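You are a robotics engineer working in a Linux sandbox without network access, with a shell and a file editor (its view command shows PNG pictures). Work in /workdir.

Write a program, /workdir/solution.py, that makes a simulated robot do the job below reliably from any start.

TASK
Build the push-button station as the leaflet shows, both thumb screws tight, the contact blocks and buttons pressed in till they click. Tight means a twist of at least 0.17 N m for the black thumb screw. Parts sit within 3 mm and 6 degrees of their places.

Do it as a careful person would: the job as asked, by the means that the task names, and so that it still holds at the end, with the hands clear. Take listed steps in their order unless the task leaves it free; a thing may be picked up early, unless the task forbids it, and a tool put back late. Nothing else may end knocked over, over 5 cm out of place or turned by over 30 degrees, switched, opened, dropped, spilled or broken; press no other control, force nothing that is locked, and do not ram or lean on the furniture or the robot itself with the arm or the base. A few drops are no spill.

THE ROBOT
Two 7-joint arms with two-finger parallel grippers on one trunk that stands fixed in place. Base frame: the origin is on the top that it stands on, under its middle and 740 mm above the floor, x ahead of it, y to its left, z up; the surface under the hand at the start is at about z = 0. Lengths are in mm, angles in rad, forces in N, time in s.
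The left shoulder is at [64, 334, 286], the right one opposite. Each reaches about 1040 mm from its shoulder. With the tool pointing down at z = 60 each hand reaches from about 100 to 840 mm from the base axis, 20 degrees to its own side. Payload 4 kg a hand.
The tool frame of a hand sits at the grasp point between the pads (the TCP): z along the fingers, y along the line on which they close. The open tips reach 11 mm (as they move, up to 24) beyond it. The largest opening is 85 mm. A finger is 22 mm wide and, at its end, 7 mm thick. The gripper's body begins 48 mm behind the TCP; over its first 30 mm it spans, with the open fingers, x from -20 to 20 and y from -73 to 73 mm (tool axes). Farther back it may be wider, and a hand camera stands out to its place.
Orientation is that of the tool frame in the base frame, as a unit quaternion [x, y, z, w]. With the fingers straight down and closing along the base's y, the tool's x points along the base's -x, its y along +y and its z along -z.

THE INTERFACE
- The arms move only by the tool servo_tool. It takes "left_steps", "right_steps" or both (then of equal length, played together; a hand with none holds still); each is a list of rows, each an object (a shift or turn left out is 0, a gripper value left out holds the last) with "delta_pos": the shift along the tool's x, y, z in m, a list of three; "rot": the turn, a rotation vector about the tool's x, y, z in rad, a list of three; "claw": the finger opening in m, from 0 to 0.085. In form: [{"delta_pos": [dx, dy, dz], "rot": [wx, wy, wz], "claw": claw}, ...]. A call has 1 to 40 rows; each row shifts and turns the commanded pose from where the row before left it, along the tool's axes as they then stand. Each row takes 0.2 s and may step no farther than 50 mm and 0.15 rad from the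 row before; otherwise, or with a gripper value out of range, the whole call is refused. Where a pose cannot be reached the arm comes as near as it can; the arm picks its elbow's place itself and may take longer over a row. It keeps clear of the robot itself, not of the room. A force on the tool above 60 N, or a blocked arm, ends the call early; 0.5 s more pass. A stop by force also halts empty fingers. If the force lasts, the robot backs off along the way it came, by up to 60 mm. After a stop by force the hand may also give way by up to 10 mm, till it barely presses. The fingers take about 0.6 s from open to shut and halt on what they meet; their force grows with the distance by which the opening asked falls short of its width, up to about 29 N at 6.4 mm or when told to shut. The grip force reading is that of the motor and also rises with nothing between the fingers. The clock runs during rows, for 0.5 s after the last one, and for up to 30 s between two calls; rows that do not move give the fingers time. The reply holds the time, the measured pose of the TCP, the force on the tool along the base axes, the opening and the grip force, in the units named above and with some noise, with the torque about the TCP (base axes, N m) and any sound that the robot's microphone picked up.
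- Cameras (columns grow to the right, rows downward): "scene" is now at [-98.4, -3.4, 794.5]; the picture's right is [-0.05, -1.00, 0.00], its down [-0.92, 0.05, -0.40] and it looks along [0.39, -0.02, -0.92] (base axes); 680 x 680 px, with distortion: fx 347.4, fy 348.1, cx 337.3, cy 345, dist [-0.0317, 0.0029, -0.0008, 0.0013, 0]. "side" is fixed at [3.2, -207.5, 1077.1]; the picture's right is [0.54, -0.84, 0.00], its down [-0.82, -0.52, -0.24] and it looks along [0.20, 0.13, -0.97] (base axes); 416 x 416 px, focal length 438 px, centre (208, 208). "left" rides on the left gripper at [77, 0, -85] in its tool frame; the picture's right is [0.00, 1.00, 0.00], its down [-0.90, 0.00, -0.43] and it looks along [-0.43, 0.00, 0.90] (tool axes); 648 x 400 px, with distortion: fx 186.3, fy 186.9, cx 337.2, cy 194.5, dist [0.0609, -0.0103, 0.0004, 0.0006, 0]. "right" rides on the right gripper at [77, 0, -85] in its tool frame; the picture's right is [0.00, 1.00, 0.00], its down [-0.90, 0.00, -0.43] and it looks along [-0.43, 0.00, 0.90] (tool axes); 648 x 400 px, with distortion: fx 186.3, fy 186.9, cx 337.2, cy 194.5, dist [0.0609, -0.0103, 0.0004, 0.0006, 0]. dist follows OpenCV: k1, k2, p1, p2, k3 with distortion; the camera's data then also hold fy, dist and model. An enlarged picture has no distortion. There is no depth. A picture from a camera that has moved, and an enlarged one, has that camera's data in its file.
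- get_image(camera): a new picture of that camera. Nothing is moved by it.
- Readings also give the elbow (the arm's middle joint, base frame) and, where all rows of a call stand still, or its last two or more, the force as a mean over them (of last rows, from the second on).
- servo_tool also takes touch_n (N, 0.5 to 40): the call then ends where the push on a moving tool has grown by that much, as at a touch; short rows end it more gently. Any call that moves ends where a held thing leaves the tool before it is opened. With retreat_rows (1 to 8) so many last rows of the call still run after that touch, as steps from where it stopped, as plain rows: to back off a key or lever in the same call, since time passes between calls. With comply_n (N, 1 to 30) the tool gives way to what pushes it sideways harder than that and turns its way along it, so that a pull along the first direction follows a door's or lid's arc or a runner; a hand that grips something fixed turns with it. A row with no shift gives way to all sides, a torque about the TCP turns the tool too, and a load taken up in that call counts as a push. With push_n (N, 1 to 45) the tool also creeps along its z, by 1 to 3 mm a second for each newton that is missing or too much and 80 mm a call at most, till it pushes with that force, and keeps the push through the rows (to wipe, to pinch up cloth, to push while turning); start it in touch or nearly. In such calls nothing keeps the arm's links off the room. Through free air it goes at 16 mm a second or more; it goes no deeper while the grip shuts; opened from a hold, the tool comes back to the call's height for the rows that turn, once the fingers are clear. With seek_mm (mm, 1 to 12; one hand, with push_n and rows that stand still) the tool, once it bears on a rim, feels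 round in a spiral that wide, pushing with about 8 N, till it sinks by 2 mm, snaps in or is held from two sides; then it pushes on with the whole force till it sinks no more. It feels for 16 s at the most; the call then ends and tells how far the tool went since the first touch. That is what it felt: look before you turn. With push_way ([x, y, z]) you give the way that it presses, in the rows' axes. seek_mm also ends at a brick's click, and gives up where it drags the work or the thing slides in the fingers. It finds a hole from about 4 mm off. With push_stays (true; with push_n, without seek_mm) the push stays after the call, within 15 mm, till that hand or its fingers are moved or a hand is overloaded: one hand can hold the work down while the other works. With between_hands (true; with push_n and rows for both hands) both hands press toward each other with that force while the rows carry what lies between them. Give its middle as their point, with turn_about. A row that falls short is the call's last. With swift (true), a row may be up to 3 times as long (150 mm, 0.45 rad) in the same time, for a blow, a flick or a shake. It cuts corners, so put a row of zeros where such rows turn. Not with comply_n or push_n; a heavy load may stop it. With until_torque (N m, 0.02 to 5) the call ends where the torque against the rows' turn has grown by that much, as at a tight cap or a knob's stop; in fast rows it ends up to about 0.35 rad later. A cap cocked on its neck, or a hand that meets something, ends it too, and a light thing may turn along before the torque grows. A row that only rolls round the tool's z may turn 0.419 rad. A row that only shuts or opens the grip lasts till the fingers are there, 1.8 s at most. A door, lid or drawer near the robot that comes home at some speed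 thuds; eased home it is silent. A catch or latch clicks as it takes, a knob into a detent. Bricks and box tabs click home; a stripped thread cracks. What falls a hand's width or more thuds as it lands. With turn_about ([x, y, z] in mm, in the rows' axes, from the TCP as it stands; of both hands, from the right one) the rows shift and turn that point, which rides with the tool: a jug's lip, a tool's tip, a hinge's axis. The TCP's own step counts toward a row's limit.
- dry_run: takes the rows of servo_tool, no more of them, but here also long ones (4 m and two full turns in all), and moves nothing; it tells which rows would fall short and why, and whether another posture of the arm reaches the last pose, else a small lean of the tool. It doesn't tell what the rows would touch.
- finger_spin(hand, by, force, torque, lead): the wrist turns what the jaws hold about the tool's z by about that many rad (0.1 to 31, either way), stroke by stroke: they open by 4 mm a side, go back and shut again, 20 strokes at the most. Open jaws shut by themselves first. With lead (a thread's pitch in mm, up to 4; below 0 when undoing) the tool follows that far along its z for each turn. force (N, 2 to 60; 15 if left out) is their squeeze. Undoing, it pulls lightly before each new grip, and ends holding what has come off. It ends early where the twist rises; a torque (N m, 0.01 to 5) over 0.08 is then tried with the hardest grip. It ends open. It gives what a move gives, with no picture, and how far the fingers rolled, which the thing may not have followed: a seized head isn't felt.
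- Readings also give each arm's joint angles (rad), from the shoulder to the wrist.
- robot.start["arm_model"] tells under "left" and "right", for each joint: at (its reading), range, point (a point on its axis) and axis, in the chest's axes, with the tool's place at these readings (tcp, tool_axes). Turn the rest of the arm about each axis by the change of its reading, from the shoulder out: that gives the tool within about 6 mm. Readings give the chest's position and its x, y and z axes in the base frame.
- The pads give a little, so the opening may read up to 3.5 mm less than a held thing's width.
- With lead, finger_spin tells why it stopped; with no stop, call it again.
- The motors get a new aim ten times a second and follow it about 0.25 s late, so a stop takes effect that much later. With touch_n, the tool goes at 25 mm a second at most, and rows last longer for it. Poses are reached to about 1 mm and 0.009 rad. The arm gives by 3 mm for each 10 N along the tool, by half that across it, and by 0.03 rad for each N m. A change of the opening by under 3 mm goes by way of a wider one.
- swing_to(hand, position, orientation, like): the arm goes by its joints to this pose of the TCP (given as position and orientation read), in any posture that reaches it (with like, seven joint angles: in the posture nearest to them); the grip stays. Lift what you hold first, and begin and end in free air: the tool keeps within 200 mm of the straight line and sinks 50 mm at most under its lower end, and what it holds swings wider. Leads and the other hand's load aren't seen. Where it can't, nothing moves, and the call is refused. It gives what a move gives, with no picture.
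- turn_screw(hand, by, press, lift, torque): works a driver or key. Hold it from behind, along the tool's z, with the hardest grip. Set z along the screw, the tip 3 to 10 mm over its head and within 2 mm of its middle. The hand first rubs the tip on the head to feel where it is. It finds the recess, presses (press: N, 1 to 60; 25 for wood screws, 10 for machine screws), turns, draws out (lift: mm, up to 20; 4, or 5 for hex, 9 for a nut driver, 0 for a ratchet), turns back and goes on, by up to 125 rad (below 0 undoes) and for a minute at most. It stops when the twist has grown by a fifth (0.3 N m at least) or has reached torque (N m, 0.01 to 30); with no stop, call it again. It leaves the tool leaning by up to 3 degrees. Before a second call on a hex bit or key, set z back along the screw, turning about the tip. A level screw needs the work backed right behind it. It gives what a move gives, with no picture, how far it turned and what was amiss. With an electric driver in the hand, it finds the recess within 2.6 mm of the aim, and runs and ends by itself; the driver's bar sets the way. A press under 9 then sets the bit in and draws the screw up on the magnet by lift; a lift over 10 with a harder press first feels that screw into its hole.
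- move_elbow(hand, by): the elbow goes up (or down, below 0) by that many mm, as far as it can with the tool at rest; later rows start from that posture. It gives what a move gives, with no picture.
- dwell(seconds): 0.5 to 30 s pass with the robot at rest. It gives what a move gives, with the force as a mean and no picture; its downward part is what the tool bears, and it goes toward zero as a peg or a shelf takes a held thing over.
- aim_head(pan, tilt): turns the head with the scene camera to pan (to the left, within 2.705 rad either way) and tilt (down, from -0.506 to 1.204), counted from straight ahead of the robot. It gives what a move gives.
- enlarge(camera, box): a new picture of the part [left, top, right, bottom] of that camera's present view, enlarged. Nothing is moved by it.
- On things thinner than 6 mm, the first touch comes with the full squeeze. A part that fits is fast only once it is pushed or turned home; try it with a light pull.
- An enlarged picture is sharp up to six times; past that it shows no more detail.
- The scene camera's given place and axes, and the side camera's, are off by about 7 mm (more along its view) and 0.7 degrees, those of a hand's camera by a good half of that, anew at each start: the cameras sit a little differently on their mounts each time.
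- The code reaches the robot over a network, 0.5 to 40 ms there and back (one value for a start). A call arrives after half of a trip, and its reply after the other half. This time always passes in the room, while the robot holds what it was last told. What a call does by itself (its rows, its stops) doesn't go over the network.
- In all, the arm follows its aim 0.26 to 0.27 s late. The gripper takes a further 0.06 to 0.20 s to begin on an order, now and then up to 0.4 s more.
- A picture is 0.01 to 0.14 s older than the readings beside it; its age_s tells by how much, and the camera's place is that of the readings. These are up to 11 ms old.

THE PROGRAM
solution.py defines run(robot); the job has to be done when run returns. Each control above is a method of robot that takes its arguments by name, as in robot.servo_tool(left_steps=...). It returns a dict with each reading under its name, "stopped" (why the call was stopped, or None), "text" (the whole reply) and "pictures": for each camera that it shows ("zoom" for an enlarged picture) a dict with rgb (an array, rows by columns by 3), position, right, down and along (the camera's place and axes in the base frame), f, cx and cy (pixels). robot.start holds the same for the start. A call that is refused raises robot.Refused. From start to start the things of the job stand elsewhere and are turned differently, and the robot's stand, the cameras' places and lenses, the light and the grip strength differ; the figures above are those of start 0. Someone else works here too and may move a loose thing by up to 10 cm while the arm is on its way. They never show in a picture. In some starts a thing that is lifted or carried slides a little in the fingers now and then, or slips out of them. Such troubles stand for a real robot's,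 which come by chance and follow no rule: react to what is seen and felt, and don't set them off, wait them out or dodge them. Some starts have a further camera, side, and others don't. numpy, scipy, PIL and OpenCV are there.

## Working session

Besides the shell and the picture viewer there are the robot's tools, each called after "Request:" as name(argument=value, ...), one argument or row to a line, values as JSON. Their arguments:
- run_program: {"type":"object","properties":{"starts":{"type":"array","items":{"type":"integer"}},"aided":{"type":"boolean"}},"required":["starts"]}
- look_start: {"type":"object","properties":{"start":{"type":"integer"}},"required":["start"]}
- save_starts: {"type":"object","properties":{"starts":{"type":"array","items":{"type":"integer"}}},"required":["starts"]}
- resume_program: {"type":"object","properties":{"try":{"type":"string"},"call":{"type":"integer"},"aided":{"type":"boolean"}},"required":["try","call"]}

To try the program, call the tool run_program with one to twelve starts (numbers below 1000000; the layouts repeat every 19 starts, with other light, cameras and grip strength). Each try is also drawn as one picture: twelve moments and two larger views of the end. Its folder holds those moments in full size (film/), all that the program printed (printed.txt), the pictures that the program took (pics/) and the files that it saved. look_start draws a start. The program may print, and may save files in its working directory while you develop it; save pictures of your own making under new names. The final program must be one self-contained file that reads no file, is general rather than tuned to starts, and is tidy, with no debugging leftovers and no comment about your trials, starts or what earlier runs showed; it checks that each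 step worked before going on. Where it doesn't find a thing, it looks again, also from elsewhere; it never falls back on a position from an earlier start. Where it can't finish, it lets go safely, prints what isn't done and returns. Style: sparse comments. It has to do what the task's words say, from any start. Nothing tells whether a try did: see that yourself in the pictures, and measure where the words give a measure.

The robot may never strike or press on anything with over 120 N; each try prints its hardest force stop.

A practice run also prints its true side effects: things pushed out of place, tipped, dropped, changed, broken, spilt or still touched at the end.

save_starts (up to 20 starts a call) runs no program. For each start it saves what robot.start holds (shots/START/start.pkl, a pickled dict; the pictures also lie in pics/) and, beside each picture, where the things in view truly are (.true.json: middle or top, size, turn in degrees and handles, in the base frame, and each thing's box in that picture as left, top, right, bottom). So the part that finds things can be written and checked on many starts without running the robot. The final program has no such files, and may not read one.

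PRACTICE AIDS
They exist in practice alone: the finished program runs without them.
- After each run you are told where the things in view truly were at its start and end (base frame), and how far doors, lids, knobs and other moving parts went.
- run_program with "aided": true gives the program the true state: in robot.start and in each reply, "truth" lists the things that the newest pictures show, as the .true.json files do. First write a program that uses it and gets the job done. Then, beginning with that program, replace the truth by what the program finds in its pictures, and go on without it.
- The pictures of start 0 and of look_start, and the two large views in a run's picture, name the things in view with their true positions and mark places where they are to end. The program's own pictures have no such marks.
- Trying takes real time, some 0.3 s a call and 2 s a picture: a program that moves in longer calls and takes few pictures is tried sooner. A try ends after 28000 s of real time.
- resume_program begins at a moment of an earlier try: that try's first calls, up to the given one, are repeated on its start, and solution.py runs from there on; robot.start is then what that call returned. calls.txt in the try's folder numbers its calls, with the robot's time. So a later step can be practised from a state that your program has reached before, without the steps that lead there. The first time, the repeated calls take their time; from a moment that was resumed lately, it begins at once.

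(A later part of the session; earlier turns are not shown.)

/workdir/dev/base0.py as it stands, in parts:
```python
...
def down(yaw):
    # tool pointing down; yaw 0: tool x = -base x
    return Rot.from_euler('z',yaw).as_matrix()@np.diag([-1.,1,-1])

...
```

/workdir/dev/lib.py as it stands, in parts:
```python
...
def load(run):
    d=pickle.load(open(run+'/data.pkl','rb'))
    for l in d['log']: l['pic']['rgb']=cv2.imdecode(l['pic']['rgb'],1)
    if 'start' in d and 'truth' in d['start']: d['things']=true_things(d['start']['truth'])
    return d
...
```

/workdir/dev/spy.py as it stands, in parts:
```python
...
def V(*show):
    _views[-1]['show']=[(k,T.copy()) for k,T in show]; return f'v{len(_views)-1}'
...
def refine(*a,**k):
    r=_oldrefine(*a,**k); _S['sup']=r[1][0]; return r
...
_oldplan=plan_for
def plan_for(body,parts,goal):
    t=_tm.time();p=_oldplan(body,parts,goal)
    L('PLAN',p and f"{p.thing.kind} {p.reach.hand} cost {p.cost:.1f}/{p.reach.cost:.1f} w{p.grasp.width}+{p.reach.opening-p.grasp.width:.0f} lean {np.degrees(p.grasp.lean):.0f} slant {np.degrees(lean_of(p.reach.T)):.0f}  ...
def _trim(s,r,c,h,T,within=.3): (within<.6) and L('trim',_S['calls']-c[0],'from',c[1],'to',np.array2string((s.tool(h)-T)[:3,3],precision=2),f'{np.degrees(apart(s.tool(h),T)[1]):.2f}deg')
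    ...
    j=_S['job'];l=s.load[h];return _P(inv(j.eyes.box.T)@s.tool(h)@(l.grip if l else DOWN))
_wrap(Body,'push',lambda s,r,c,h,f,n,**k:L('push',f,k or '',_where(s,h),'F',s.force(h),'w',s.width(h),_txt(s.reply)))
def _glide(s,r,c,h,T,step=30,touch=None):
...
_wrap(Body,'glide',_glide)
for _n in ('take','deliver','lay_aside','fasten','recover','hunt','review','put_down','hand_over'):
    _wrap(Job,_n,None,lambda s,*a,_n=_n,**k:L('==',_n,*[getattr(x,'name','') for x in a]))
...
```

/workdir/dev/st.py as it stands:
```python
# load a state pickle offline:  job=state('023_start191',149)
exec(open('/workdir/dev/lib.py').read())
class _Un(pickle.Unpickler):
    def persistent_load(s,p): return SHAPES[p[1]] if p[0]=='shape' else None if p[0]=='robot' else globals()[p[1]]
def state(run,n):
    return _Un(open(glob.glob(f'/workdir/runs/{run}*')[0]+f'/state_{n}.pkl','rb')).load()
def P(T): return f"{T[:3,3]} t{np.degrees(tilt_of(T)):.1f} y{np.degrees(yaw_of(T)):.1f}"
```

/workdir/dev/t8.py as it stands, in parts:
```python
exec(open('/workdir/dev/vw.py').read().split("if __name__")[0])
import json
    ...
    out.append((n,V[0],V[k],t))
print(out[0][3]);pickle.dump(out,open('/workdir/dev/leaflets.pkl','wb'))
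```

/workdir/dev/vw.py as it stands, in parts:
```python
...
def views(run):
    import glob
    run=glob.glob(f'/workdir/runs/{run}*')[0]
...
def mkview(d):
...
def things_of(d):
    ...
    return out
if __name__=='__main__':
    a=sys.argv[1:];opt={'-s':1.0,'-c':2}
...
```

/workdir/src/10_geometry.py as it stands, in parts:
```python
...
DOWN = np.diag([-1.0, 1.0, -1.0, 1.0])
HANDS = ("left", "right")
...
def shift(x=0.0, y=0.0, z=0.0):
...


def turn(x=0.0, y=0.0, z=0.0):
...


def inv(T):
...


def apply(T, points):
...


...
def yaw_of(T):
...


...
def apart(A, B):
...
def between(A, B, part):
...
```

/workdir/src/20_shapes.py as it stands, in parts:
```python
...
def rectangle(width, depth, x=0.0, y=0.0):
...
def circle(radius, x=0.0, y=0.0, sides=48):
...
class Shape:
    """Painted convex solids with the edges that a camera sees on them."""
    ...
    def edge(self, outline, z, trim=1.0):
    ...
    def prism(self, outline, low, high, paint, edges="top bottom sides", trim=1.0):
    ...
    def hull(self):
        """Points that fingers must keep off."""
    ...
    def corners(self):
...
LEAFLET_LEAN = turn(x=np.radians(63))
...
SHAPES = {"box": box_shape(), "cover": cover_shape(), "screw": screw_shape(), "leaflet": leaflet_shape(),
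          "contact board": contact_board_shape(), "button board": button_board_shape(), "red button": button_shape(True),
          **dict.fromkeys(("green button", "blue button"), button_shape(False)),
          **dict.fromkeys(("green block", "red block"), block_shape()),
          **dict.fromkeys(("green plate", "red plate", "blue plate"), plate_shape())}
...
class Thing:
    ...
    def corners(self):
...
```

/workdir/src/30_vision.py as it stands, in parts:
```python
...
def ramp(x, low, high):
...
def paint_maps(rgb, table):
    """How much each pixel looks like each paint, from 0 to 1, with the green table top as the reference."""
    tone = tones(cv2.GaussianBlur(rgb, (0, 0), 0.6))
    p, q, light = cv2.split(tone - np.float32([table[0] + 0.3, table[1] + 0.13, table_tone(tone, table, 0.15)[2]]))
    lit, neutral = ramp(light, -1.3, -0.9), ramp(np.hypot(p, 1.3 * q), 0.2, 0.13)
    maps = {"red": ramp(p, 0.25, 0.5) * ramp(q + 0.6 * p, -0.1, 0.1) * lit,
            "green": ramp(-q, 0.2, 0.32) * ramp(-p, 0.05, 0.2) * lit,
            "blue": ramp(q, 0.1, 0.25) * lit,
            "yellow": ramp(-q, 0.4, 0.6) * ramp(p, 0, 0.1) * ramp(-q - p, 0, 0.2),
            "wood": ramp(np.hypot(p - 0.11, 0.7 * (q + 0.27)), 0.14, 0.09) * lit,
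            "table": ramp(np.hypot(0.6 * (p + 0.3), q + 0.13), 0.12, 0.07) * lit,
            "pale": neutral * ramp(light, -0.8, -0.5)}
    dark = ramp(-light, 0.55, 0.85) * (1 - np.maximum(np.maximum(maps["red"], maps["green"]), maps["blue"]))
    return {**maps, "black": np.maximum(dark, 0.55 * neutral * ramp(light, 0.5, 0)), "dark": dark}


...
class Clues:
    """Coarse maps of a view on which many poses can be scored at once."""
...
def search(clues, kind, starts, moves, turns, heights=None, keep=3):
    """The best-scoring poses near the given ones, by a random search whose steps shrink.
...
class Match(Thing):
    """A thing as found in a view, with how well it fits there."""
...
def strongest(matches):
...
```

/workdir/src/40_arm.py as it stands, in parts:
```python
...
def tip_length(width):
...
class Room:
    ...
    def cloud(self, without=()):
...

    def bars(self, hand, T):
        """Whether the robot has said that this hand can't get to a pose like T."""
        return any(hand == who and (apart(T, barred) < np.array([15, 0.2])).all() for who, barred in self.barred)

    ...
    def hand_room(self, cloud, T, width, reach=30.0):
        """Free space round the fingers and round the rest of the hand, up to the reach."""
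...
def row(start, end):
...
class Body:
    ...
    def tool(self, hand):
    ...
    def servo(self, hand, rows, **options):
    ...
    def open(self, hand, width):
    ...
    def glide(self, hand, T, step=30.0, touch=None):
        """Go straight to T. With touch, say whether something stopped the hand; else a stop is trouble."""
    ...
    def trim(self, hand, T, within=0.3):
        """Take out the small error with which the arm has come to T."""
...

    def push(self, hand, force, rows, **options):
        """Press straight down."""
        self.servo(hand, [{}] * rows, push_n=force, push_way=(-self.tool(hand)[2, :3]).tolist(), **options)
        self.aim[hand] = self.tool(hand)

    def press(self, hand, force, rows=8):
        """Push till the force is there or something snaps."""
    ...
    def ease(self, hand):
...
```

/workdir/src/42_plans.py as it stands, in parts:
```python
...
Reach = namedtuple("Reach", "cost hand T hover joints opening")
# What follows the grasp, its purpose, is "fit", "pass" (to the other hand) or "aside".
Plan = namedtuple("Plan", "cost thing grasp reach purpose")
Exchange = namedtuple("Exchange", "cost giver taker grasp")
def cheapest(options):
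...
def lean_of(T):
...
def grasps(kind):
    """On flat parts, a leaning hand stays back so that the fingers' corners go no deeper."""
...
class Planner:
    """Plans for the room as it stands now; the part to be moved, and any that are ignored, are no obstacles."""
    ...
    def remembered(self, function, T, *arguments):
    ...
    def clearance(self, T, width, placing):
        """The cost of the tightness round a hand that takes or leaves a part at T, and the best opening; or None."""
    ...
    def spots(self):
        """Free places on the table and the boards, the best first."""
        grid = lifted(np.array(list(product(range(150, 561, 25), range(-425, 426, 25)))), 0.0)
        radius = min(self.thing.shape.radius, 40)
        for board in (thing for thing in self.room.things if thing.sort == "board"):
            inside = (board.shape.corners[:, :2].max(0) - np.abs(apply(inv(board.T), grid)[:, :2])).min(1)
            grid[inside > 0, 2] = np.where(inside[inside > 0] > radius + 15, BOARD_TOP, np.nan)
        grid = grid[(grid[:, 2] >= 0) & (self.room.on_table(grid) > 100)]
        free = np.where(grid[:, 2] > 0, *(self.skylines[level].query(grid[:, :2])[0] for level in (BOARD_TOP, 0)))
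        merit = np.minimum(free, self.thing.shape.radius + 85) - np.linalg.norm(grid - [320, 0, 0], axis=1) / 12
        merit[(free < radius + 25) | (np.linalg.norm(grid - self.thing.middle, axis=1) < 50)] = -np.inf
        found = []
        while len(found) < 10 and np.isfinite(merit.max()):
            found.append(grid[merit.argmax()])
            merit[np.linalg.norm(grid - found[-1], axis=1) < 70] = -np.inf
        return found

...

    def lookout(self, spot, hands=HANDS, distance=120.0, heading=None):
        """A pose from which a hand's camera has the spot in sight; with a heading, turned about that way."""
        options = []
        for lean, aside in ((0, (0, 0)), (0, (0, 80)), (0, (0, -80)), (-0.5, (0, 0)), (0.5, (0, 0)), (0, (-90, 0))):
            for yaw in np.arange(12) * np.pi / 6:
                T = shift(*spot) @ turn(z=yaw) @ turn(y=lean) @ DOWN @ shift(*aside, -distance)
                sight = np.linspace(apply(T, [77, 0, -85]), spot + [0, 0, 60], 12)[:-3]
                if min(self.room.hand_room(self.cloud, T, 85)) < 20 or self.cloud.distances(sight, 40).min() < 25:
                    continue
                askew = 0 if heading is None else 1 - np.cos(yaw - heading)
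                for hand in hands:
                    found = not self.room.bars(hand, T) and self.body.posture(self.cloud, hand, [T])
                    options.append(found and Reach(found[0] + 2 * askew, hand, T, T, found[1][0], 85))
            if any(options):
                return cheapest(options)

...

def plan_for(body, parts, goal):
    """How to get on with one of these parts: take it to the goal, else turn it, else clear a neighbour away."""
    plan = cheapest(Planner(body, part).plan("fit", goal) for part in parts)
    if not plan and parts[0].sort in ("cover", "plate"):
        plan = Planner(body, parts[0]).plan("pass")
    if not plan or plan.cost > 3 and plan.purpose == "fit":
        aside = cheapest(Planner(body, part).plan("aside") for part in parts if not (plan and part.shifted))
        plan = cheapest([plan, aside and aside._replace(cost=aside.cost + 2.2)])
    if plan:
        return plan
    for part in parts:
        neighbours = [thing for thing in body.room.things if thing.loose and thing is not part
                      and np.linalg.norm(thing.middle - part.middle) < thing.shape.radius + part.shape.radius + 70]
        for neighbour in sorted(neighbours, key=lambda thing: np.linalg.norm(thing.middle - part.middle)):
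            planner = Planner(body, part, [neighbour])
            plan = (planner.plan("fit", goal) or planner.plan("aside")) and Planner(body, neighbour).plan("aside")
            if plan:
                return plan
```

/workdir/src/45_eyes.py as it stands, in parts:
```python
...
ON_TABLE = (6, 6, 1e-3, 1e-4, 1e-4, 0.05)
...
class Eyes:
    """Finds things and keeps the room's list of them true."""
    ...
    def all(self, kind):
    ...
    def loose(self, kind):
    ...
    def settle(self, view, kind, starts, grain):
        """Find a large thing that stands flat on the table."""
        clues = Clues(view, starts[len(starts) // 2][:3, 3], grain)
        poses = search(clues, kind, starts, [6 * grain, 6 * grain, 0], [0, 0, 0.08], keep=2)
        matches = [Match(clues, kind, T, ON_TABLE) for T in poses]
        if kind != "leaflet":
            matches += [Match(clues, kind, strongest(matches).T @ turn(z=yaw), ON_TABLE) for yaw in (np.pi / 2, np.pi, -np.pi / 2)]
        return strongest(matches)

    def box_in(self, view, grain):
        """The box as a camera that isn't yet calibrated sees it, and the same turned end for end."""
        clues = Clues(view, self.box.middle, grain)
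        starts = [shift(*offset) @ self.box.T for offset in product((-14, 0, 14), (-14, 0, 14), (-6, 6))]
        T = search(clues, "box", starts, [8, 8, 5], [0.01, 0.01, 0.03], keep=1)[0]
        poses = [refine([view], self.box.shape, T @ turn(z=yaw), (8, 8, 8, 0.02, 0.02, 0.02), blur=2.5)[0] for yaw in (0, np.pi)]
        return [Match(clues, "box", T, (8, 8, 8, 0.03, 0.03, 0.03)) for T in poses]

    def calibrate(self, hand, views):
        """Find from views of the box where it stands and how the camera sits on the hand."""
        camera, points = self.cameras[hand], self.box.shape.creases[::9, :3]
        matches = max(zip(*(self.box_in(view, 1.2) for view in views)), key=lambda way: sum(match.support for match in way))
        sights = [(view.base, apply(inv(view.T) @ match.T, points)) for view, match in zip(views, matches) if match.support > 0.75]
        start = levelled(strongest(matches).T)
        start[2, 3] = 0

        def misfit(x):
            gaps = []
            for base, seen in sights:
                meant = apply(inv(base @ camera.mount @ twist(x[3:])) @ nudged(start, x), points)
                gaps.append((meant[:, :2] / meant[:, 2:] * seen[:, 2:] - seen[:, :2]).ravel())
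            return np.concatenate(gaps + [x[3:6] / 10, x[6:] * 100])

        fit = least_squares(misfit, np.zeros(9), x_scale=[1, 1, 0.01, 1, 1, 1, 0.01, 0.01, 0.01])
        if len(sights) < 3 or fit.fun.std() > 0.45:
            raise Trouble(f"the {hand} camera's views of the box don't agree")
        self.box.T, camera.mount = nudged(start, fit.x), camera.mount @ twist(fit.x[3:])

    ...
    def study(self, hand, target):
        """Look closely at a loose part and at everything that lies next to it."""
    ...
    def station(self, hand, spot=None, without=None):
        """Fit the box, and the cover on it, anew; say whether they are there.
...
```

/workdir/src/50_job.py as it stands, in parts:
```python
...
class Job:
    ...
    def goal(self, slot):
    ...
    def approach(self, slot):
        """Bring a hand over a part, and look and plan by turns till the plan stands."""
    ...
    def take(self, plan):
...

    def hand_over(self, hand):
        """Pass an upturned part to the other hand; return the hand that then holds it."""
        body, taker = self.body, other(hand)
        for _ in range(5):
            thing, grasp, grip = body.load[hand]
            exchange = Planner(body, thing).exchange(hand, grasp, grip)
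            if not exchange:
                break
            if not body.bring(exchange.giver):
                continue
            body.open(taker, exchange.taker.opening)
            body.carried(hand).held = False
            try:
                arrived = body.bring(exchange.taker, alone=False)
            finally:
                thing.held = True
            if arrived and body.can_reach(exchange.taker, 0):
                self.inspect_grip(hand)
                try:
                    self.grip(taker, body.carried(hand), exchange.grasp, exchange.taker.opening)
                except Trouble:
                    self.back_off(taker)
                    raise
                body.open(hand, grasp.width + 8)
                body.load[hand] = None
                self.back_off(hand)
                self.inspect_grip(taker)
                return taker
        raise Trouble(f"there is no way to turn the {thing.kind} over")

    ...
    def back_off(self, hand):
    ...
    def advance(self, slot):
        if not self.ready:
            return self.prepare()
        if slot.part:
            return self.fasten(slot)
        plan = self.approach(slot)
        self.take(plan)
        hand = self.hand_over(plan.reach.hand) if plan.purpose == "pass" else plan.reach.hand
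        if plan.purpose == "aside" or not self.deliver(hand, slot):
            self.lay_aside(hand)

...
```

View /workdir/dev/out.png

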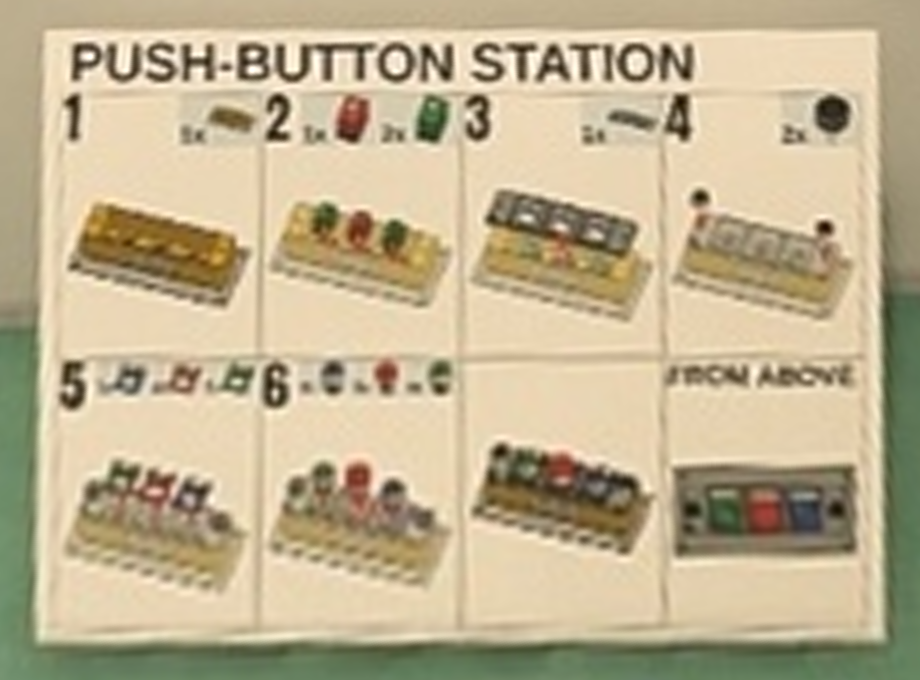

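```bash
cd /workdir && cat > dev/t9.py <<'E'
exec(open('/workdir/dev/vw.py').read().split("if __name__")[0])
L=pickle.load(open('/workdir/dev/leaflets.pkl','rb'))
starts = [shift(x, y) @ turn(z=yaw - np.pi / 2) @ LEAFLET_LEAN for x, y, yaw in product(range(320, 640, 20), range(-400, 401, 25), np.linspace(-0.45, 0.45, 7))]
def grid():
    s=Shape(10, 8).prism(rectangle(420, 297, 0, 148.5), -3, 0, "pale", "top", 8)
    return s.edge(rectangle(202,267,0,140.5),0,8).edge(rectangle(402,134,0,73.5),0,8)
def plain(): return Shape(10, 8).prism(rectangle(420, 297, 0, 148.5), -3, 0, "pale", "top", 8)
def nocol(): 
    s=plain();return s
def run_(name,shape,grain,keep,paint=None):
    SHAPES['leaflet']=shape;E=[];t0=time.time()
    for n,a,b,t in L:
        Tt=shift(t['centre'][0],t['centre'][1])@turn(z=np.radians(t['yaw']))@shift(y=-89.5)@LEAFLET_LEAN
        for d in(a,b):
            v=mkview(d);c=Clues(v,np.array([480,0,0.]),grain)
            if paint: c.paints['pale']=paint(c.paints)
            ps=search(c,'leaflet',starts,[6*grain,6*grain,0],[0,0,.08],keep=keep)
            m=strongest([Match(c,'leaflet',T,ON_TABLE) for T in ps])
            E.append(np.abs(m.corners-apply(Tt,shape.corners)).max())
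    E=np.array(E).reshape(-1,2);print(name,grain,keep,f'{(time.time()-t0)/E.size:.2f}s',E[:,0].round().astype(int).tolist(),E[:,1].round().astype(int).tolist(),flush=True)
run_('plain',plain(),4,2)
run_('plain',plain(),4,8)
run_('grid',grid(),4,4)
run_('grid',grid(),3,4)
run_('plain nt',plain(),4,4,lambda p:1-p['table'])
run_('grid nt',grid(),4,4,lambda p:1-p['table'])
E
python3 dev/t9.py
```

```text
plain 4 2 0.70s [27, 39, 28, 12, 46, 20, 14, 8, 9, 21, 4, 19, 12, 22, 10, 8, 22, 54, 20, 12] [25, 29, 3, 19, 2, 2, 1, 20, 3, 4, 22, 19, 2, 13, 19, 1, 2, 3, 24, 27]
plain 4 8 0.70s [22, 12, 28, 12, 19, 20, 14, 8, 9, 21, 4, 12, 12, 22, 10, 8, 22, 15, 20, 12] [25, 2, 3, 19, 2, 2, 1, 3, 3, 4, 22, 19, 2, 13, 19, 1, 2, 3, 24, 27]
grid 4 4 0.68s [11, 2, 22, 12, 19, 21, 11, 10, 7, 31, 13, 11, 9, 16, 15, 4, 25, 8, 13, 11] [4, 6, 5, 4, 5, 6, 4, 4, 7, 6, 5, 6, 7, 14, 6, 5, 4, 4, 5, 4]
grid 3 4 0.89s [11, 14, 20, 12, 19, 19, 11, 11, 8, 36, 13, 12, 9, 12, 17, 4, 25, 8, 13, 11] [10, 6, 5, 4, 5, 7, 2, 4, 7, 5, 6, 4, 7, 11, 5, 11, 4, 5, 4, 4]
plain nt 4 4 0.76s [10, 5, 14, 12, 19, 20, 15, 7, 9, 20, 4, 4, 11, 5, 10, 7, 23, 12, 9, 10] [2, 2, 2, 2, 2, 2, 1, 2, 3, 3, 2, 3, 2, 2, 1, 1, 2, 3, 3, 3]
grid nt 4 4 0.79s [10, 2, 17, 12, 19, 20, 11, 10, 8, 31, 14, 11, 14, 13, 15, 5, 24, 8, 13, 11] [4, 6, 4, 5, 6, 6, 4, 4, 8, 6, 6, 4, 8, 3, 5, 5, 4, 4, 5, 4]
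```

```bash
cd /workdir && python3 - <<'E'
p='src/20_shapes.py';s=open(p).read()
s=s.replace('''rectangle(420, 297, 0, 148.5), -3, 0, "pale", "top", 8)''','''rectangle(420, 297, 0, 148.5), -3, 0, "own", "top", 8)''');open(p,'w').write(s)
p='src/30_vision.py';s=open(p).read()
s=s.replace('''    return {**maps, "black": np.maximum(dark, 0.55 * neutral * ramp(light, 0.5, 0)), "dark": dark}''','''    black = np.maximum(dark, 0.55 * neutral * ramp(light, 0.5, 0))
    return {**maps, "black": black, "dark": dark, "leaflet": 1 - maps["table"]}''');open(p,'w').write(s)
p='src/45_eyes.py';s=open(p).read()
s=s.replace("[0, 0, 0.08], keep=2)\n        matches = [Match(clues, kind, T, ON_TABLE)","[0, 0, 0.08], keep=4)\n        matches = [Match(clues, kind, T, ON_TABLE)");open(p,'w').write(s)
E
cat > dev/t7.py <<'E'
exec(open('/workdir/dev/vw.py').read().split("if __name__")[0])
for r in sorted(glob.glob('/workdir/runs/02[045]*')):
    n=r.split('/')[-1];V=views(n)['views'];o=[]
    for k in(4,8):
        e=Eyes.__new__(Eyes);e.box=things_of(V[k])[0];vs=[mkview(d) for d in V[k:k+4]]
        for v in vs: v.camera=vs[0].camera
        h=V[k]['name'];e.cameras={h:vs[0].camera};t=time.time()
        ls=least_squares;S={}
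        def least_squares(*a,**k): S['f']=ls(*a,**k);return S['f']
        bi=e.box_in;M=[]
        e.box_in=lambda *a:(M.append(bi(*a)),M[-1])[1]
        try: e.calibrate(h,vs);ok=''
        except Trouble: ok='FAIL'
        least_squares=ls
        o.append(f"{[round(float(max(m.support for m in ms)),2) for ms in M]} {S['f'].fun.std():.2f} {ok}")
    print(n,*o,f'{time.time()-t:.1f}s',flush=True)
E
python3 dev/t7.py
```

```text
020_start190 [0.95, 0.96, 0.95, 0.97] 0.12  [0.93, 0.92, 0.95, 0.99] 0.09  1.9s
020_start191 [0.91, 0.97, 0.93, 0.95] 0.09  [0.92, 0.92, 0.94, 0.99] 0.15  1.9s
020_start192 [0.94, 0.98, 0.94, 0.99] 0.12  [0.94, 0.94, 0.94, 0.97] 0.21  1.8s
020_start193 [0.93, 0.93, 0.94, 0.96] 0.16  [0.94, 0.91, 0.94, 0.99] 0.13  1.8s
020_start194 [0.87, 0.99, 0.95, 0.92] 0.14  [0.94, 0.92, 0.93, 0.94] 0.13  1.7s
020_start195 [0.94, 0.99, 0.96, 0.97] 0.14  [0.87, 0.99, 0.92, 0.96] 0.13  1.7s
024_start196 [0.93, 0.99, 0.94, 0.96] 0.10  [0.94, 0.94, 0.87, 0.94] 0.10  1.9s
024_start197 [0.97, 0.98, 0.96, 0.98] 0.08  [0.94, 0.98, 0.9, 0.98] 0.12  1.6s
024_start198 [0.93, 0.98, 0.94, 1.0] 0.12  [0.94, 0.99, 0.94, 0.99] 0.17  1.6s
024_start199 [0.93, 0.97, 0.93, 0.64] 0.10  [0.94, 0.98, 0.9, 0.95] 0.09  1.7s
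024_start200 [0.94, 0.94, 0.94, 0.63] 0.12  [0.94, 0.99, 0.94, 0.95] 0.10  1.6s
024_start201 [0.93, 0.97, 0.95, 0.98] 0.19  [0.95, 0.95, 0.91, 0.98] 0.12  1.6s
024_start202 [0.95, 0.98, 0.87, 0.95] 0.13  [0.95, 0.96, 0.85, 0.92] 0.13  1.6s
025_start203 [0.92, 0.99, 0.94, 0.95] 0.11  [0.94, 0.99, 0.92, 0.97] 0.11  1.4s
025_start204 [0.91, 0.97, 0.95, 0.98] 0.12  [0.85, 0.67, 0.94, 0.9] 0.10  1.3s
025_start205 [0.93, 0.95, 0.95, 0.99] 0.11  [0.94, 0.95, 0.94, 0.98] 0.14  1.3s
025_start206 [0.95, 0.98, 0.9, 0.97] 0.11  [0.94, 0.99, 0.92, 0.98] 0.13  1.4s
025_start207 [0.95, 0.99, 0.94, 0.92] 0.12  [0.68, 0.98, 0.94, 0.99] 0.08  1.6s
025_start208 [0.95, 0.98, 0.94, 0.99] 0.10  [0.95, 0.95, 0.94, 0.96] 0.17  1.5s
025_start209 [0.91, 0.98, 0.93, 0.98] 0.18  [0.93, 0.92, 0.95, 0.98] 0.13  1.3s
```

```bash
cd /workdir && python3 - <<'E'
p='src/45_eyes.py';s=open(p).read()
old=s[s.index('        T = search(clues, "box", starts, [8, 8, 5]'):s.index('    def calibrate(self')]
s=s.replace(old,'''
        def fitted(T):
            rough, _ = refine([view], self.box.shape, T, (8, 8, 8, 0.02, 0.02, 0.02), blur=2.5)
            return Match(clues, "box", rough, (8, 8, 8, 0.03, 0.03, 0.03))

        best = strongest(map(fitted, search(clues, "box", starts, [8, 8, 5], [0.01, 0.01, 0.03], keep=6)))
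        return [fitted(best.T @ turn(z=yaw)) for yaw in (0, np.pi)]

''').replace("if match.support > 0.75]","if match.support > 0.8]")
open(p,'w').write(s)
E
python3 dev/t7.py
```

```text
020_start190 [0.95, 0.96, 0.95, 0.97] 0.12  [0.93, 0.92, 0.95, 0.99] 0.09  2.3s
020_start191 [0.91, 0.97, 0.93, 0.95] 0.09  [0.92, 0.92, 0.94, 0.99] 0.15  2.6s
020_start192 [0.94, 0.98, 0.94, 0.99] 0.12  [0.94, 0.95, 0.94, 0.97] 0.21  2.7s
020_start193 [0.93, 0.93, 0.94, 0.96] 0.16  [0.94, 0.91, 0.94, 0.99] 0.13  2.4s
020_start194 [0.87, 0.99, 0.95, 0.92] 0.14  [0.94, 0.92, 0.93, 0.94] 0.13  2.1s
020_start195 [0.94, 0.99, 0.96, 0.97] 0.14  [0.87, 0.99, 0.92, 0.96] 0.13  2.5s
024_start196 [0.93, 0.99, 0.94, 0.96] 0.10  [0.94, 0.94, 0.87, 0.94] 0.10  2.6s
024_start197 [0.97, 0.98, 0.96, 0.98] 0.08  [0.94, 0.98, 0.9, 0.98] 0.12  2.1s
024_start198 [0.93, 0.98, 0.94, 1.0] 0.12  [0.94, 0.99, 0.94, 0.99] 0.17  2.3s
024_start199 [0.93, 0.97, 0.93, 0.96] 0.12  [0.94, 0.99, 0.9, 0.95] 0.10  2.6s
024_start200 [0.94, 0.94, 0.94, 0.96] 0.14  [0.94, 0.98, 0.94, 0.95] 0.10  2.7s
024_start201 [0.93, 0.97, 0.95, 0.97] 0.19  [0.95, 0.95, 0.91, 0.98] 0.12  2.8s
024_start202 [0.95, 0.98, 0.87, 0.95] 0.13  [0.95, 0.96, 0.85, 0.92] 0.13  2.7s
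025_start203 [0.92, 0.99, 0.94, 0.95] 0.11  [0.94, 0.99, 0.92, 0.97] 0.11  3.0s
025_start204 [0.92, 0.97, 0.95, 0.98] 0.12  [0.85, 0.99, 0.93, 0.9] 0.13  2.8s
025_start205 [0.93, 0.95, 0.95, 0.99] 0.11  [0.94, 0.95, 0.94, 0.98] 0.14  2.9s
025_start206 [0.95, 0.98, 0.9, 0.97] 0.11  [0.94, 0.99, 0.91, 0.98] 0.13  2.8s
025_start207 [0.95, 0.99, 0.94, 0.92] 0.12  [0.67, 0.98, 0.94, 0.99] 0.08  3.2s
025_start208 [0.95, 0.98, 0.94, 0.99] 0.10  [0.95, 0.95, 0.94, 0.96] 0.17  2.7s
025_start209 [0.92, 0.98, 0.93, 0.98] 0.19  [0.93, 0.92, 0.95, 0.98] 0.13  2.6s
```

```bash
cd /workdir && python3 - <<'E'
p='src/42_plans.py';s=open(p).read()
s=s.replace('''# What follows the grasp, its purpose, is "fit", "pass" (to the other hand) or "aside".
Plan = namedtuple("Plan", "cost thing grasp reach purpose")''','''# What follows the grasp, its purpose, is "fit", "pass" (to the other hand) or "aside". A "drag" has a move instead of a grasp.
Plan = namedtuple("Plan", "cost thing grasp reach purpose move", defaults=[None])''')
s=s.replace("np.linalg.norm(grid - self.thing.middle, axis=1) < 50)","np.linalg.norm((grid - self.thing.middle)[:, :2], axis=1) < 50)")
s=s.replace('''    def lookout(self, spot''','''    def drag(self):
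        """The best way to pull the part, with the fingertips on its top, to where it can be grasped."""
        thing, middle = self.thing, shift(*self.thing.middle)
        skin, top = apply(thing.T, thing.shape.hull[::3]), thing.corners[:, 2].max()
        walls = cKDTree(self.cloud.points[self.cloud.points[:, 2] > skin[:, 2].min() + 7])
        steep = [grasp for grasp in grasps(thing.kind) if lean_of(thing.T @ grasp.T) < 0.3 and grasp.fits]
        steep = steep[::1 + len(steep) // 16]

        def rubbing(move):
            return np.isfinite(walls.query(apply(move, skin), distance_upper_bound=2.5)[0]).sum()

        options, now = [], rubbing(np.eye(4))
        for length, way, angle in product((12, 25, 45), circle(1, sides=16), (0, 0.4, -0.4, 0.8, -0.8, 1.2, -1.2)):
            stops = [shift(*way * length * part) @ middle @ turn(z=angle * part) @ inv(middle) for part in (1, 0.75, 0.5, 0.25)]
            if all(rubbing(stop) <= now + 3 for stop in stops):
                options.append((length / 80 + abs(angle) / 2 + rubbing(stops[0]) / 10, way, stops))
        best = None
        for cost, way, stops in sorted(options, key=lambda option: option[0]):
            if best and cost > best.cost:
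                break
            rooms = [self.clearance(stops[0] @ thing.T @ grasp.T, grasp.width, False) for grasp in steep]
            cost += min((room[0] for room in rooms if room), default=np.inf)
            for ahead, yaw in product((0, 6), np.arange(12) * np.pi / 6) if cost < (best.cost if best else np.inf) else ():
                T = shift(*thing.middle[:2] + ahead * way, top - 2 + tip_length(0)) @ turn(z=yaw) @ DOWN
                if all(min(self.room.hand_room(self.cloud, stop @ T, 0)) > 2 for stop in (np.eye(4), *stops)):
                    reach = cheapest(self.remembered(self.reach, T, hand, 0, True) for hand in HANDS)
                    best = cheapest([best, reach and Plan(cost + reach.cost / 2 + ahead / 20, thing, None, reach, "drag", stops[0])])
        return best

    def lookout(self, spot''')
a=s.index('def plan_for(')
s=s[:a]+'''def plan_for(body, parts, goal):
    """How to get on with one of these parts. Whatever lies loose in the station or on it comes first."""
    for stray in sorted(body.room.strays(), key=lambda thing: thing not in parts):
        planner = Planner(body, stray)
        plan = plan_among(body, [stray], goal) if stray in parts else planner.plan("aside") or planner.drag()
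        if plan:
            return plan
    return plan_among(body, parts, goal)


def plan_among(body, parts, goal):
    """Take one of the parts to the goal, else turn it, else clear a neighbour away, else drag it."""
'''+s[s.index('    plan = cheapest(Planner(body, part).plan("fit", goal) for part in parts)'):].rstrip('\n')+'''
    return cheapest(Planner(body, part).drag() for part in parts)

'''
open(p,'w').write(s)

p='src/40_arm.py';s=open(p).read()
s=s.replace('''    def bars(self, hand, T):''','''    def strays(self):
        box = next(thing for thing in self.things if thing.kind == "box")
        return [thing for thing in self.things if thing.loose and (np.abs(apply(inv(box.T), thing.middle)[:2]) < (100, 32)).all()]

    def bars(self, hand, T):''')
s=s.replace('''    def push(self, hand, force, rows, **options):
        """Press straight down."""
        self.servo(hand, [{}] * rows, push_n=force, push_way=(-self.tool(hand)[2, :3]).tolist(), **options)
''','''    def push(self, hand, force, rows, move=np.eye(4), **options):
        """Press straight down, and meanwhile make the move."""
        way = [between(self.aim[hand], move @ self.aim[hand], i / rows) for i in range(rows + 1)]
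        steps = [row(a, b) if max(apart(a, b)) > 1e-6 else {} for a, b in zip(way, way[1:])]
        self.servo(hand, steps, push_n=force, push_way=(-self.tool(hand)[2, :3]).tolist(), **options)
''')
open(p,'w').write(s)

p='src/50_job.py';s=open(p).read()
s=s.replace('''    def hand_over(self, hand):''','''    def drag(self, plan):
        body, hand, T = self.body, plan.reach.hand, plan.reach.T
        body.glide(hand, plan.reach.hover)
        body.open(hand, 0)
        body.glide(hand, shift(z=25) @ T)
        body.trim(hand, shift(z=25) @ T, 0.8)
        if body.glide(hand, shift(z=-6) @ T, touch=3):
            body.press(hand, 6)
            body.push(hand, 6, 30, plan.move)
            body.ease(hand)
            plan.thing.T = plan.move @ plan.thing.T
        self.back_off(hand)
        self.eyes.station(hand)
        self.eyes.study(hand, plan.thing)

    def hand_over(self, hand):''')
s=s.replace('''        plan = self.approach(slot)
        self.take(plan)
''','''        plan = self.approach(slot)
        if plan.purpose == "drag":
            return self.drag(plan)
        self.take(plan)
''')
open(p,'w').write(s)
p='dev/spy.py';s=open(p).read()
s=s.replace('''w{p.grasp.width}+{p.reach.opening-p.grasp.width:.0f} lean {np.degrees(p.grasp.lean):.0f} slant''','''{f'w{p.grasp.width}+{p.reach.opening-p.grasp.width:.0f} lean {np.degrees(p.grasp.lean):.0f}' if p.grasp else f'by {apply(p.move,p.thing.middle)-p.thing.middle} {np.degrees(yaw_of(p.move)):.0f}'} slant''')
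s=s.replace("lambda s,r,c,h,f,n,**k:L('push'","lambda s,r,c,h,f,n,*a,**k:L('push'").replace("'put_down','hand_over')","'put_down','hand_over','drag')")
open(p,'w').write(s)
E
cat > dev/t5.py <<'E'
exec(open('/workdir/dev/st.py').read())
job=state('025_start207',138);b=job.body
t=time.time();p=plan_for(b,job.eyes.loose('green block'),job.goal(job.slots[0]));B=inv(job.eyes.box.T)
print(time.time()-t,p.purpose,p.cost,p.reach.hand,P(B@p.reach.T@DOWN),apply(B,p.thing.middle),apply(B@p.move,p.thing.middle),np.degrees(yaw_of(p.move)))
E
python3 dev/t5.py
```

```text
Traceback (most recent call last):
  File "/workdir/dev/t5.py", line 4, in <module>
    print(time.time()-t,p.purpose,p.cost,p.reach.hand,P(B@p.reach.T@DOWN),apply(B,p.thing.middle),apply(B@p.move,p.thing.middle),np.degrees(yaw_of(p.move)))
                                                                                                        ~^~~~~~~
ValueError: matmul: Input operand 1 does not have enough dimensions (has 0, gufunc core with signature (n?,k),(k,m?)->(n?,m?) requires 1)
```

```bash
cd /workdir && ls && wc -l src/*.py && cat dev/t5.py && cat dev/st.py && cat dev/spy.py
```

```text
__pycache__
dev
pics
runs
shots
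solution.py
src
src_bak1
start0
v
    81 src/10_geometry.py
   279 src/20_shapes.py
   371 src/30_vision.py
   432 src/40_arm.py
   329 src/42_plans.py
   342 src/45_eyes.py
   473 src/50_job.py
  2307 total
exec(open('/workdir/dev/st.py').read())
job=state('025_start207',138);b=job.body
t=time.time();p=plan_for(b,job.eyes.loose('green block'),job.goal(job.slots[0]));B=inv(job.eyes.box.T)
print(time.time()-t,p.purpose,p.cost,p.reach.hand,P(B@p.reach.T@DOWN),apply(B,p.thing.middle),apply(B@p.move,p.thing.middle),np.degrees(yaw_of(p.move)))
# load a state pickle offline:  job=state('023_start191',149)
exec(open('/workdir/dev/lib.py').read())
class _Un(pickle.Unpickler):
    def persistent_load(s,p): return SHAPES[p[1]] if p[0]=='shape' else None if p[0]=='robot' else globals()[p[1]]
def state(run,n):
    return _Un(open(glob.glob(f'/workdir/runs/{run}*')[0]+f'/state_{n}.pkl','rb')).load()
def P(T): return f"{T[:3,3]} t{np.degrees(tilt_of(T)):.1f} y{np.degrees(yaw_of(T)):.1f}"


# ---- development logging
import pickle as _pk, time as _tm, traceback as _tb, functools as _ft, sys as _sys
np.set_printoptions(precision=1,suppress=True,linewidth=250)
_log=open('log.txt','w'); _views=[]; _S={'n':0,'job':None,'calls':0,'t0':_tm.time()}
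def L(*a):
    j=_S['job']; print(f"{_S['calls']:4d} {j.body.reply['time'] if j else 0:6.0f}",*a,file=_log,flush=True)
def _P(T): return f"{T[:3,3]} t{np.degrees(tilt_of(T)):.1f} y{np.degrees(yaw_of(T)):.1f}"
def _wrap(cls,name,after=None,before=None):
    f=getattr(cls,name)
    @_ft.wraps(f)
    def g(self,*a,**k):
        c=before(self,*a,**k) if before else None
        r=f(self,*a,**k)
        if after: after(self,r,c,*a,**k)
        return r
    setattr(cls,name,g)
def _view(self,v,c,name,*a,**k):
    _S['v']=v
    _views.append(dict(name=name,jpg=cv2.imencode('.jpg',v.rgb[...,::-1],[1,95])[1],f=v.f,centre=v.centre,base=v.base.copy(),mount=v.camera.mount.copy(),table=v.camera.table,width=v.width,
        joints={h:self.body.joints(h) for h in HANDS},widths={h:self.body.width(h) for h in HANDS},by=_sys._getframe(2).f_code.co_name,args=(a,k),
        things=[(t.kind,t.T.copy(),t.fitted,t.held) for t in self.room.things],edges=self.room.table.copy()))
_wrap(Eyes,'view',_view)
def V(*show):
    _views[-1]['show']=[(k,T.copy()) for k,T in show]; return f'v{len(_views)-1}'
_Match=Match.__init__
_oldrefine=refine
def refine(*a,**k):
    r=_oldrefine(*a,**k); _S['sup']=r[1][0]; return r
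_oldalign=align
def align(*a,**k):
    r=_oldalign(*a,**k); _S['als']=_S.get('als',[])[-20:]+[r]; return r
_oldrec=recognise
def recognise(*a,**k):
    r=_oldrec(*a,**k); _S['rec']=r; return r
def _m(m): return f"{m.kind} {m.middle} t{np.degrees(tilt_of(m.T)):.0f} s{m.support:.2f} c{m.colour:.0f} sc{m.score:.0f}"
_wrap(Eyes,'adopt',lambda s,r,c,name,spot,kinds,seen:L('adopt',name,V((_S['rec'][0].kind,_S['rec'][0].T)),'TAKEN '+_m(seen[-1]) if len(seen)>c else 'no '+_m(_S['rec'][0])),lambda s,n,sp,k,seen:len(seen))
_wrap(Eyes,'scan',lambda s,r,c,name,spot,rad:L('scan',name,f'v{c[1]}',spot,'gone',[t.kind for t in c[0] if t not in s.room.things],'missing',s.missing()),lambda s,*a:(list(s.room.things),len(_views)))
_wrap(Eyes,'refresh',lambda s,r,c,h,t:L('refresh',V((t.kind,_S['rec'][0].T)),r,_m(_S['rec'][0]),'moved',t.middle-c),lambda s,h,t:t.middle)
_wrap(Eyes,'confirm',lambda s,r,c,h,t:L('confirm',V((t.kind,t.T)),r,f"s{_S['sup']:.2f}",'moved',t.middle-c),lambda s,h,t:t.middle)
def _inh(s,r,c,h):
    l=s.body.load[h];n=inv(l.grasp.T);mid=l.thing.shape.middle
    L('in_hand',V((l.thing.kind,s.body.tool(h)@l.grip)),r,'change',apply(l.grip,mid)-apply(c,mid),np.degrees(rotvec(l.grip@inv(c))),'vs nominal',apply(l.grip,mid)-apply(n,mid),np.degrees(rotvec(l.grip@inv(n))),[f"{m.support:.2f}/{m.score:.0f}" for m in _S['ms']],'w',s.body.width(h))
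def _inh0(s,h): _S['ms']=[]; return s.body.load[h].grip
_S['ms']=[]
def _mm(s,r,c,*a,**k): _S['ms']=_S['ms'][-7:]+[s]
_wrap(Match,'__init__',_mm)
_wrap(Eyes,'in_hand',_inh,_inh0)
def _st0(s,h,spot=None,without=None): _S['als']=[];return s.box.T
def _st(s,r,c,h,spot=None,without=None):
    d=inv(c)@s.box.T;best=max(_S['als'],key=lambda a:np.mean(a[1]))
    L('station',V(*[(t.kind,t.T) for t in [s.box]+[u for u in s.all('cover') if u.fitted]]),'wide' if spot is None else 'near',r,np.array2string(np.r_[d[:2,3],np.degrees(yaw_of(d))],precision=2),[round(float(v),2) for v in best[1]],[round(float(v),2) for v in _S['als'][0][1]])
_wrap(Eyes,'station',_st,_st0)
_wrap(Eyes,'seat',lambda s,r,c,h,t:L('seat',V((t.kind,t.T if r is None else r)),t.kind,f"s{_S['sup']:.2f}",None if r is None else _P(inv(s.box.T)@r)))
_wrap(Eyes,'calibrate',lambda s,r,c,h,vs:L('calibrate',h,V(('box',s.box.T)),_P(s.box.T),(inv(c)@s.cameras[h].mount)[:3,3],np.degrees(rotvec(inv(c)@s.cameras[h].mount)),[f"{m.support:.2f}" for m in _S['ms']]),lambda s,h,v:s.cameras[h].mount)
_wrap(Eyes,'furnish',lambda s,r,c:L('furnish',s.room.table[:,2],'box',_P(r.T),f'{r.support:.2f}',[f'{t.kind} {_P(t.T)} s{t.support:.2f}' for t in s.room.things if t.sort in('board','leaflet')]))
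_oldplan=plan_for
def plan_for(body,parts,goal):
    t=_tm.time();p=_oldplan(body,parts,goal)
    L('PLAN',p and f"{p.thing.kind} {p.reach.hand} cost {p.cost:.1f}/{p.reach.cost:.1f} {f'w{p.grasp.width}+{p.reach.opening-p.grasp.width:.0f} lean {np.degrees(p.grasp.lean):.0f}' if p.grasp else f'by {apply(p.move,p.thing.middle)-p.thing.middle} {np.degrees(yaw_of(p.move)):.0f}'} slant {np.degrees(lean_of(p.reach.T)):.0f} {p.purpose} at {p.thing.middle}",f'{_tm.time()-t:.1f}s');return p
def _trim(s,r,c,h,T,within=.3): (within<.6) and L('trim',_S['calls']-c[0],'from',c[1],'to',np.array2string((s.tool(h)-T)[:3,3],precision=2),f'{np.degrees(apart(s.tool(h),T)[1]):.2f}deg')
_wrap(Body,'trim',_trim,lambda s,h,T,within=.3:(_S['calls'],(s.tool(h)-T)[:3,3]))
def _txt(r): return ' / '.join(l for l in r['text'].splitlines() if not l.startswith(('left','right','time','chest','head','truth','scene','side')))[:330]
def _where(s,h):
    j=_S['job'];l=s.load[h];return _P(inv(j.eyes.box.T)@s.tool(h)@(l.grip if l else DOWN))
_wrap(Body,'push',lambda s,r,c,h,f,n,*a,**k:L('push',f,k or '',_where(s,h),'F',s.force(h),'w',s.width(h),_txt(s.reply)))
def _glide(s,r,c,h,T,step=30,touch=None):
    if r: L('touch','left',np.round(apart(s.tool(h),T)[0],1),_where(s,h),'F',s.force(h))
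_wrap(Body,'glide',_glide)
for _n in ('take','deliver','lay_aside','fasten','recover','hunt','review','put_down','hand_over','drag'):
    _wrap(Job,_n,None,lambda s,*a,_n=_n,**k:L('==',_n,*[getattr(x,'name','') for x in a]))
_wrap(Job,'advance',lambda s,r,c,slot:L('== end',slot.name,'part',bool(slot.part),'done',slot.done,f"real {_tm.time()-_S['t0']:.0f}"))
_wrap(Trouble,'__init__',lambda s,r,c,*a:L('TROUBLE',*a,[_S['job'].body.width(h) for h in HANDS]))
class _Robot:
    def __init__(s,r): s.r=r; s.start=r.start; s.Refused=r.Refused
    def __getattr__(s,n):
        def f(**k):
            _S['calls']+=1
            try: r=getattr(s.r,n)(**k)
            except s.Refused as e: L('REFUSED',n,str(e)[:200]); raise
            if n=='finger_spin':
                b=_S['job'].body;h=k['hand'];q=b.joints(h)[6];b.reply=r;L('spin',k['by'],_where(b,h),'j7',q,r[h+'_joint angles'][6],'w',b.width(h),_txt(r))
            elif n=='dry_run':
                if 'short' in r['text']: L('dry',r['text'][:250])
            elif n!='enlarge' and 'push_n' not in k and _txt(r).strip() and not ('touch_n' in k and 'heard' not in r['text']) and n!='aim_head': L('said',n,_txt(r))
            return r
        return f
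import io as _io
_G=globals()
class _Pk(_pk.Pickler):
    def persistent_id(s,o):
        if isinstance(o,Shape): return ('shape',[k for k in SHAPES if SHAPES[k] is o][0])
        if isinstance(o,_Robot): return ('robot',0)
        if isinstance(o,type) and _G.get(o.__name__) is o and o.__module__==Job.__module__: return ('cls',o.__name__)
class _Un(_pk.Unpickler):
    def persistent_load(s,p): return SHAPES[p[1]] if p[0]=='shape' else _S['robot'] if p[0]=='robot' else _G[p[1]]
def _dump(s,slot):
    s.body.reply={k:v for k,v in s.body.reply.items() if k!='pictures'}
    try:
        with open(f"state_{_S['calls']}.pkl",'wb') as f: _Pk(f).dump(s)
    except Exception as e: L('dump failed',e)
    L('== begin',slot.name,'try',slot.tries)
_wrap(Job,'advance',None,_dump)
def _attempt(self,step,*a):
    try: step(*a)
    except Exception as e:
        print(f"{_S['calls']} {[getattr(x,'name','') for x in a]} {step.__name__}: {e!r}"[:200])
        if not isinstance(e,Trouble): L('EXCEPTION',_tb.format_exc())
        return False
    return True
Job.attempt=_attempt
_wrap(Body,'can_reach',lambda s,r,c,re,*a:r or L('BARRED',re.hand,_P(re.T)))
_wrap(Eyes,'search_station',lambda s,r,c,n,k:L('search_station',k,f'v{len(_views)-1}',[_m(t) for t in s.loose(k) if isinstance(t,Match)]))
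_wrap(Eyes,'find_station',lambda s,r,c:L('find_station',V(('box',s.box.T)),_P(s.box.T)))
_wrap(Job,'__init__',lambda s,r,c,robot:_S.update(job=s))
TRIES=7
_oldrun=run
def run(robot):
    _S['robot']=_Robot(robot)
    try:
        if 'RESUME' in _G:
            job=_S['job']=_Un(open(RESUME,'rb')).load()
            for s in job.slots: s.tries=0
            job.work();print('undone',[s.name for s in job.undone()])
        else: _oldrun(_S['robot'])
    except Exception: _tb.print_exc(limit=-4); L(_tb.format_exc())
    L('END',f"real {_tm.time()-_S['t0']:.0f}")
    _pk.dump(dict(views=_views,start={k:v for k,v in robot.start.items() if k not in('pictures','truth')}),open('views.pkl','wb'))
```

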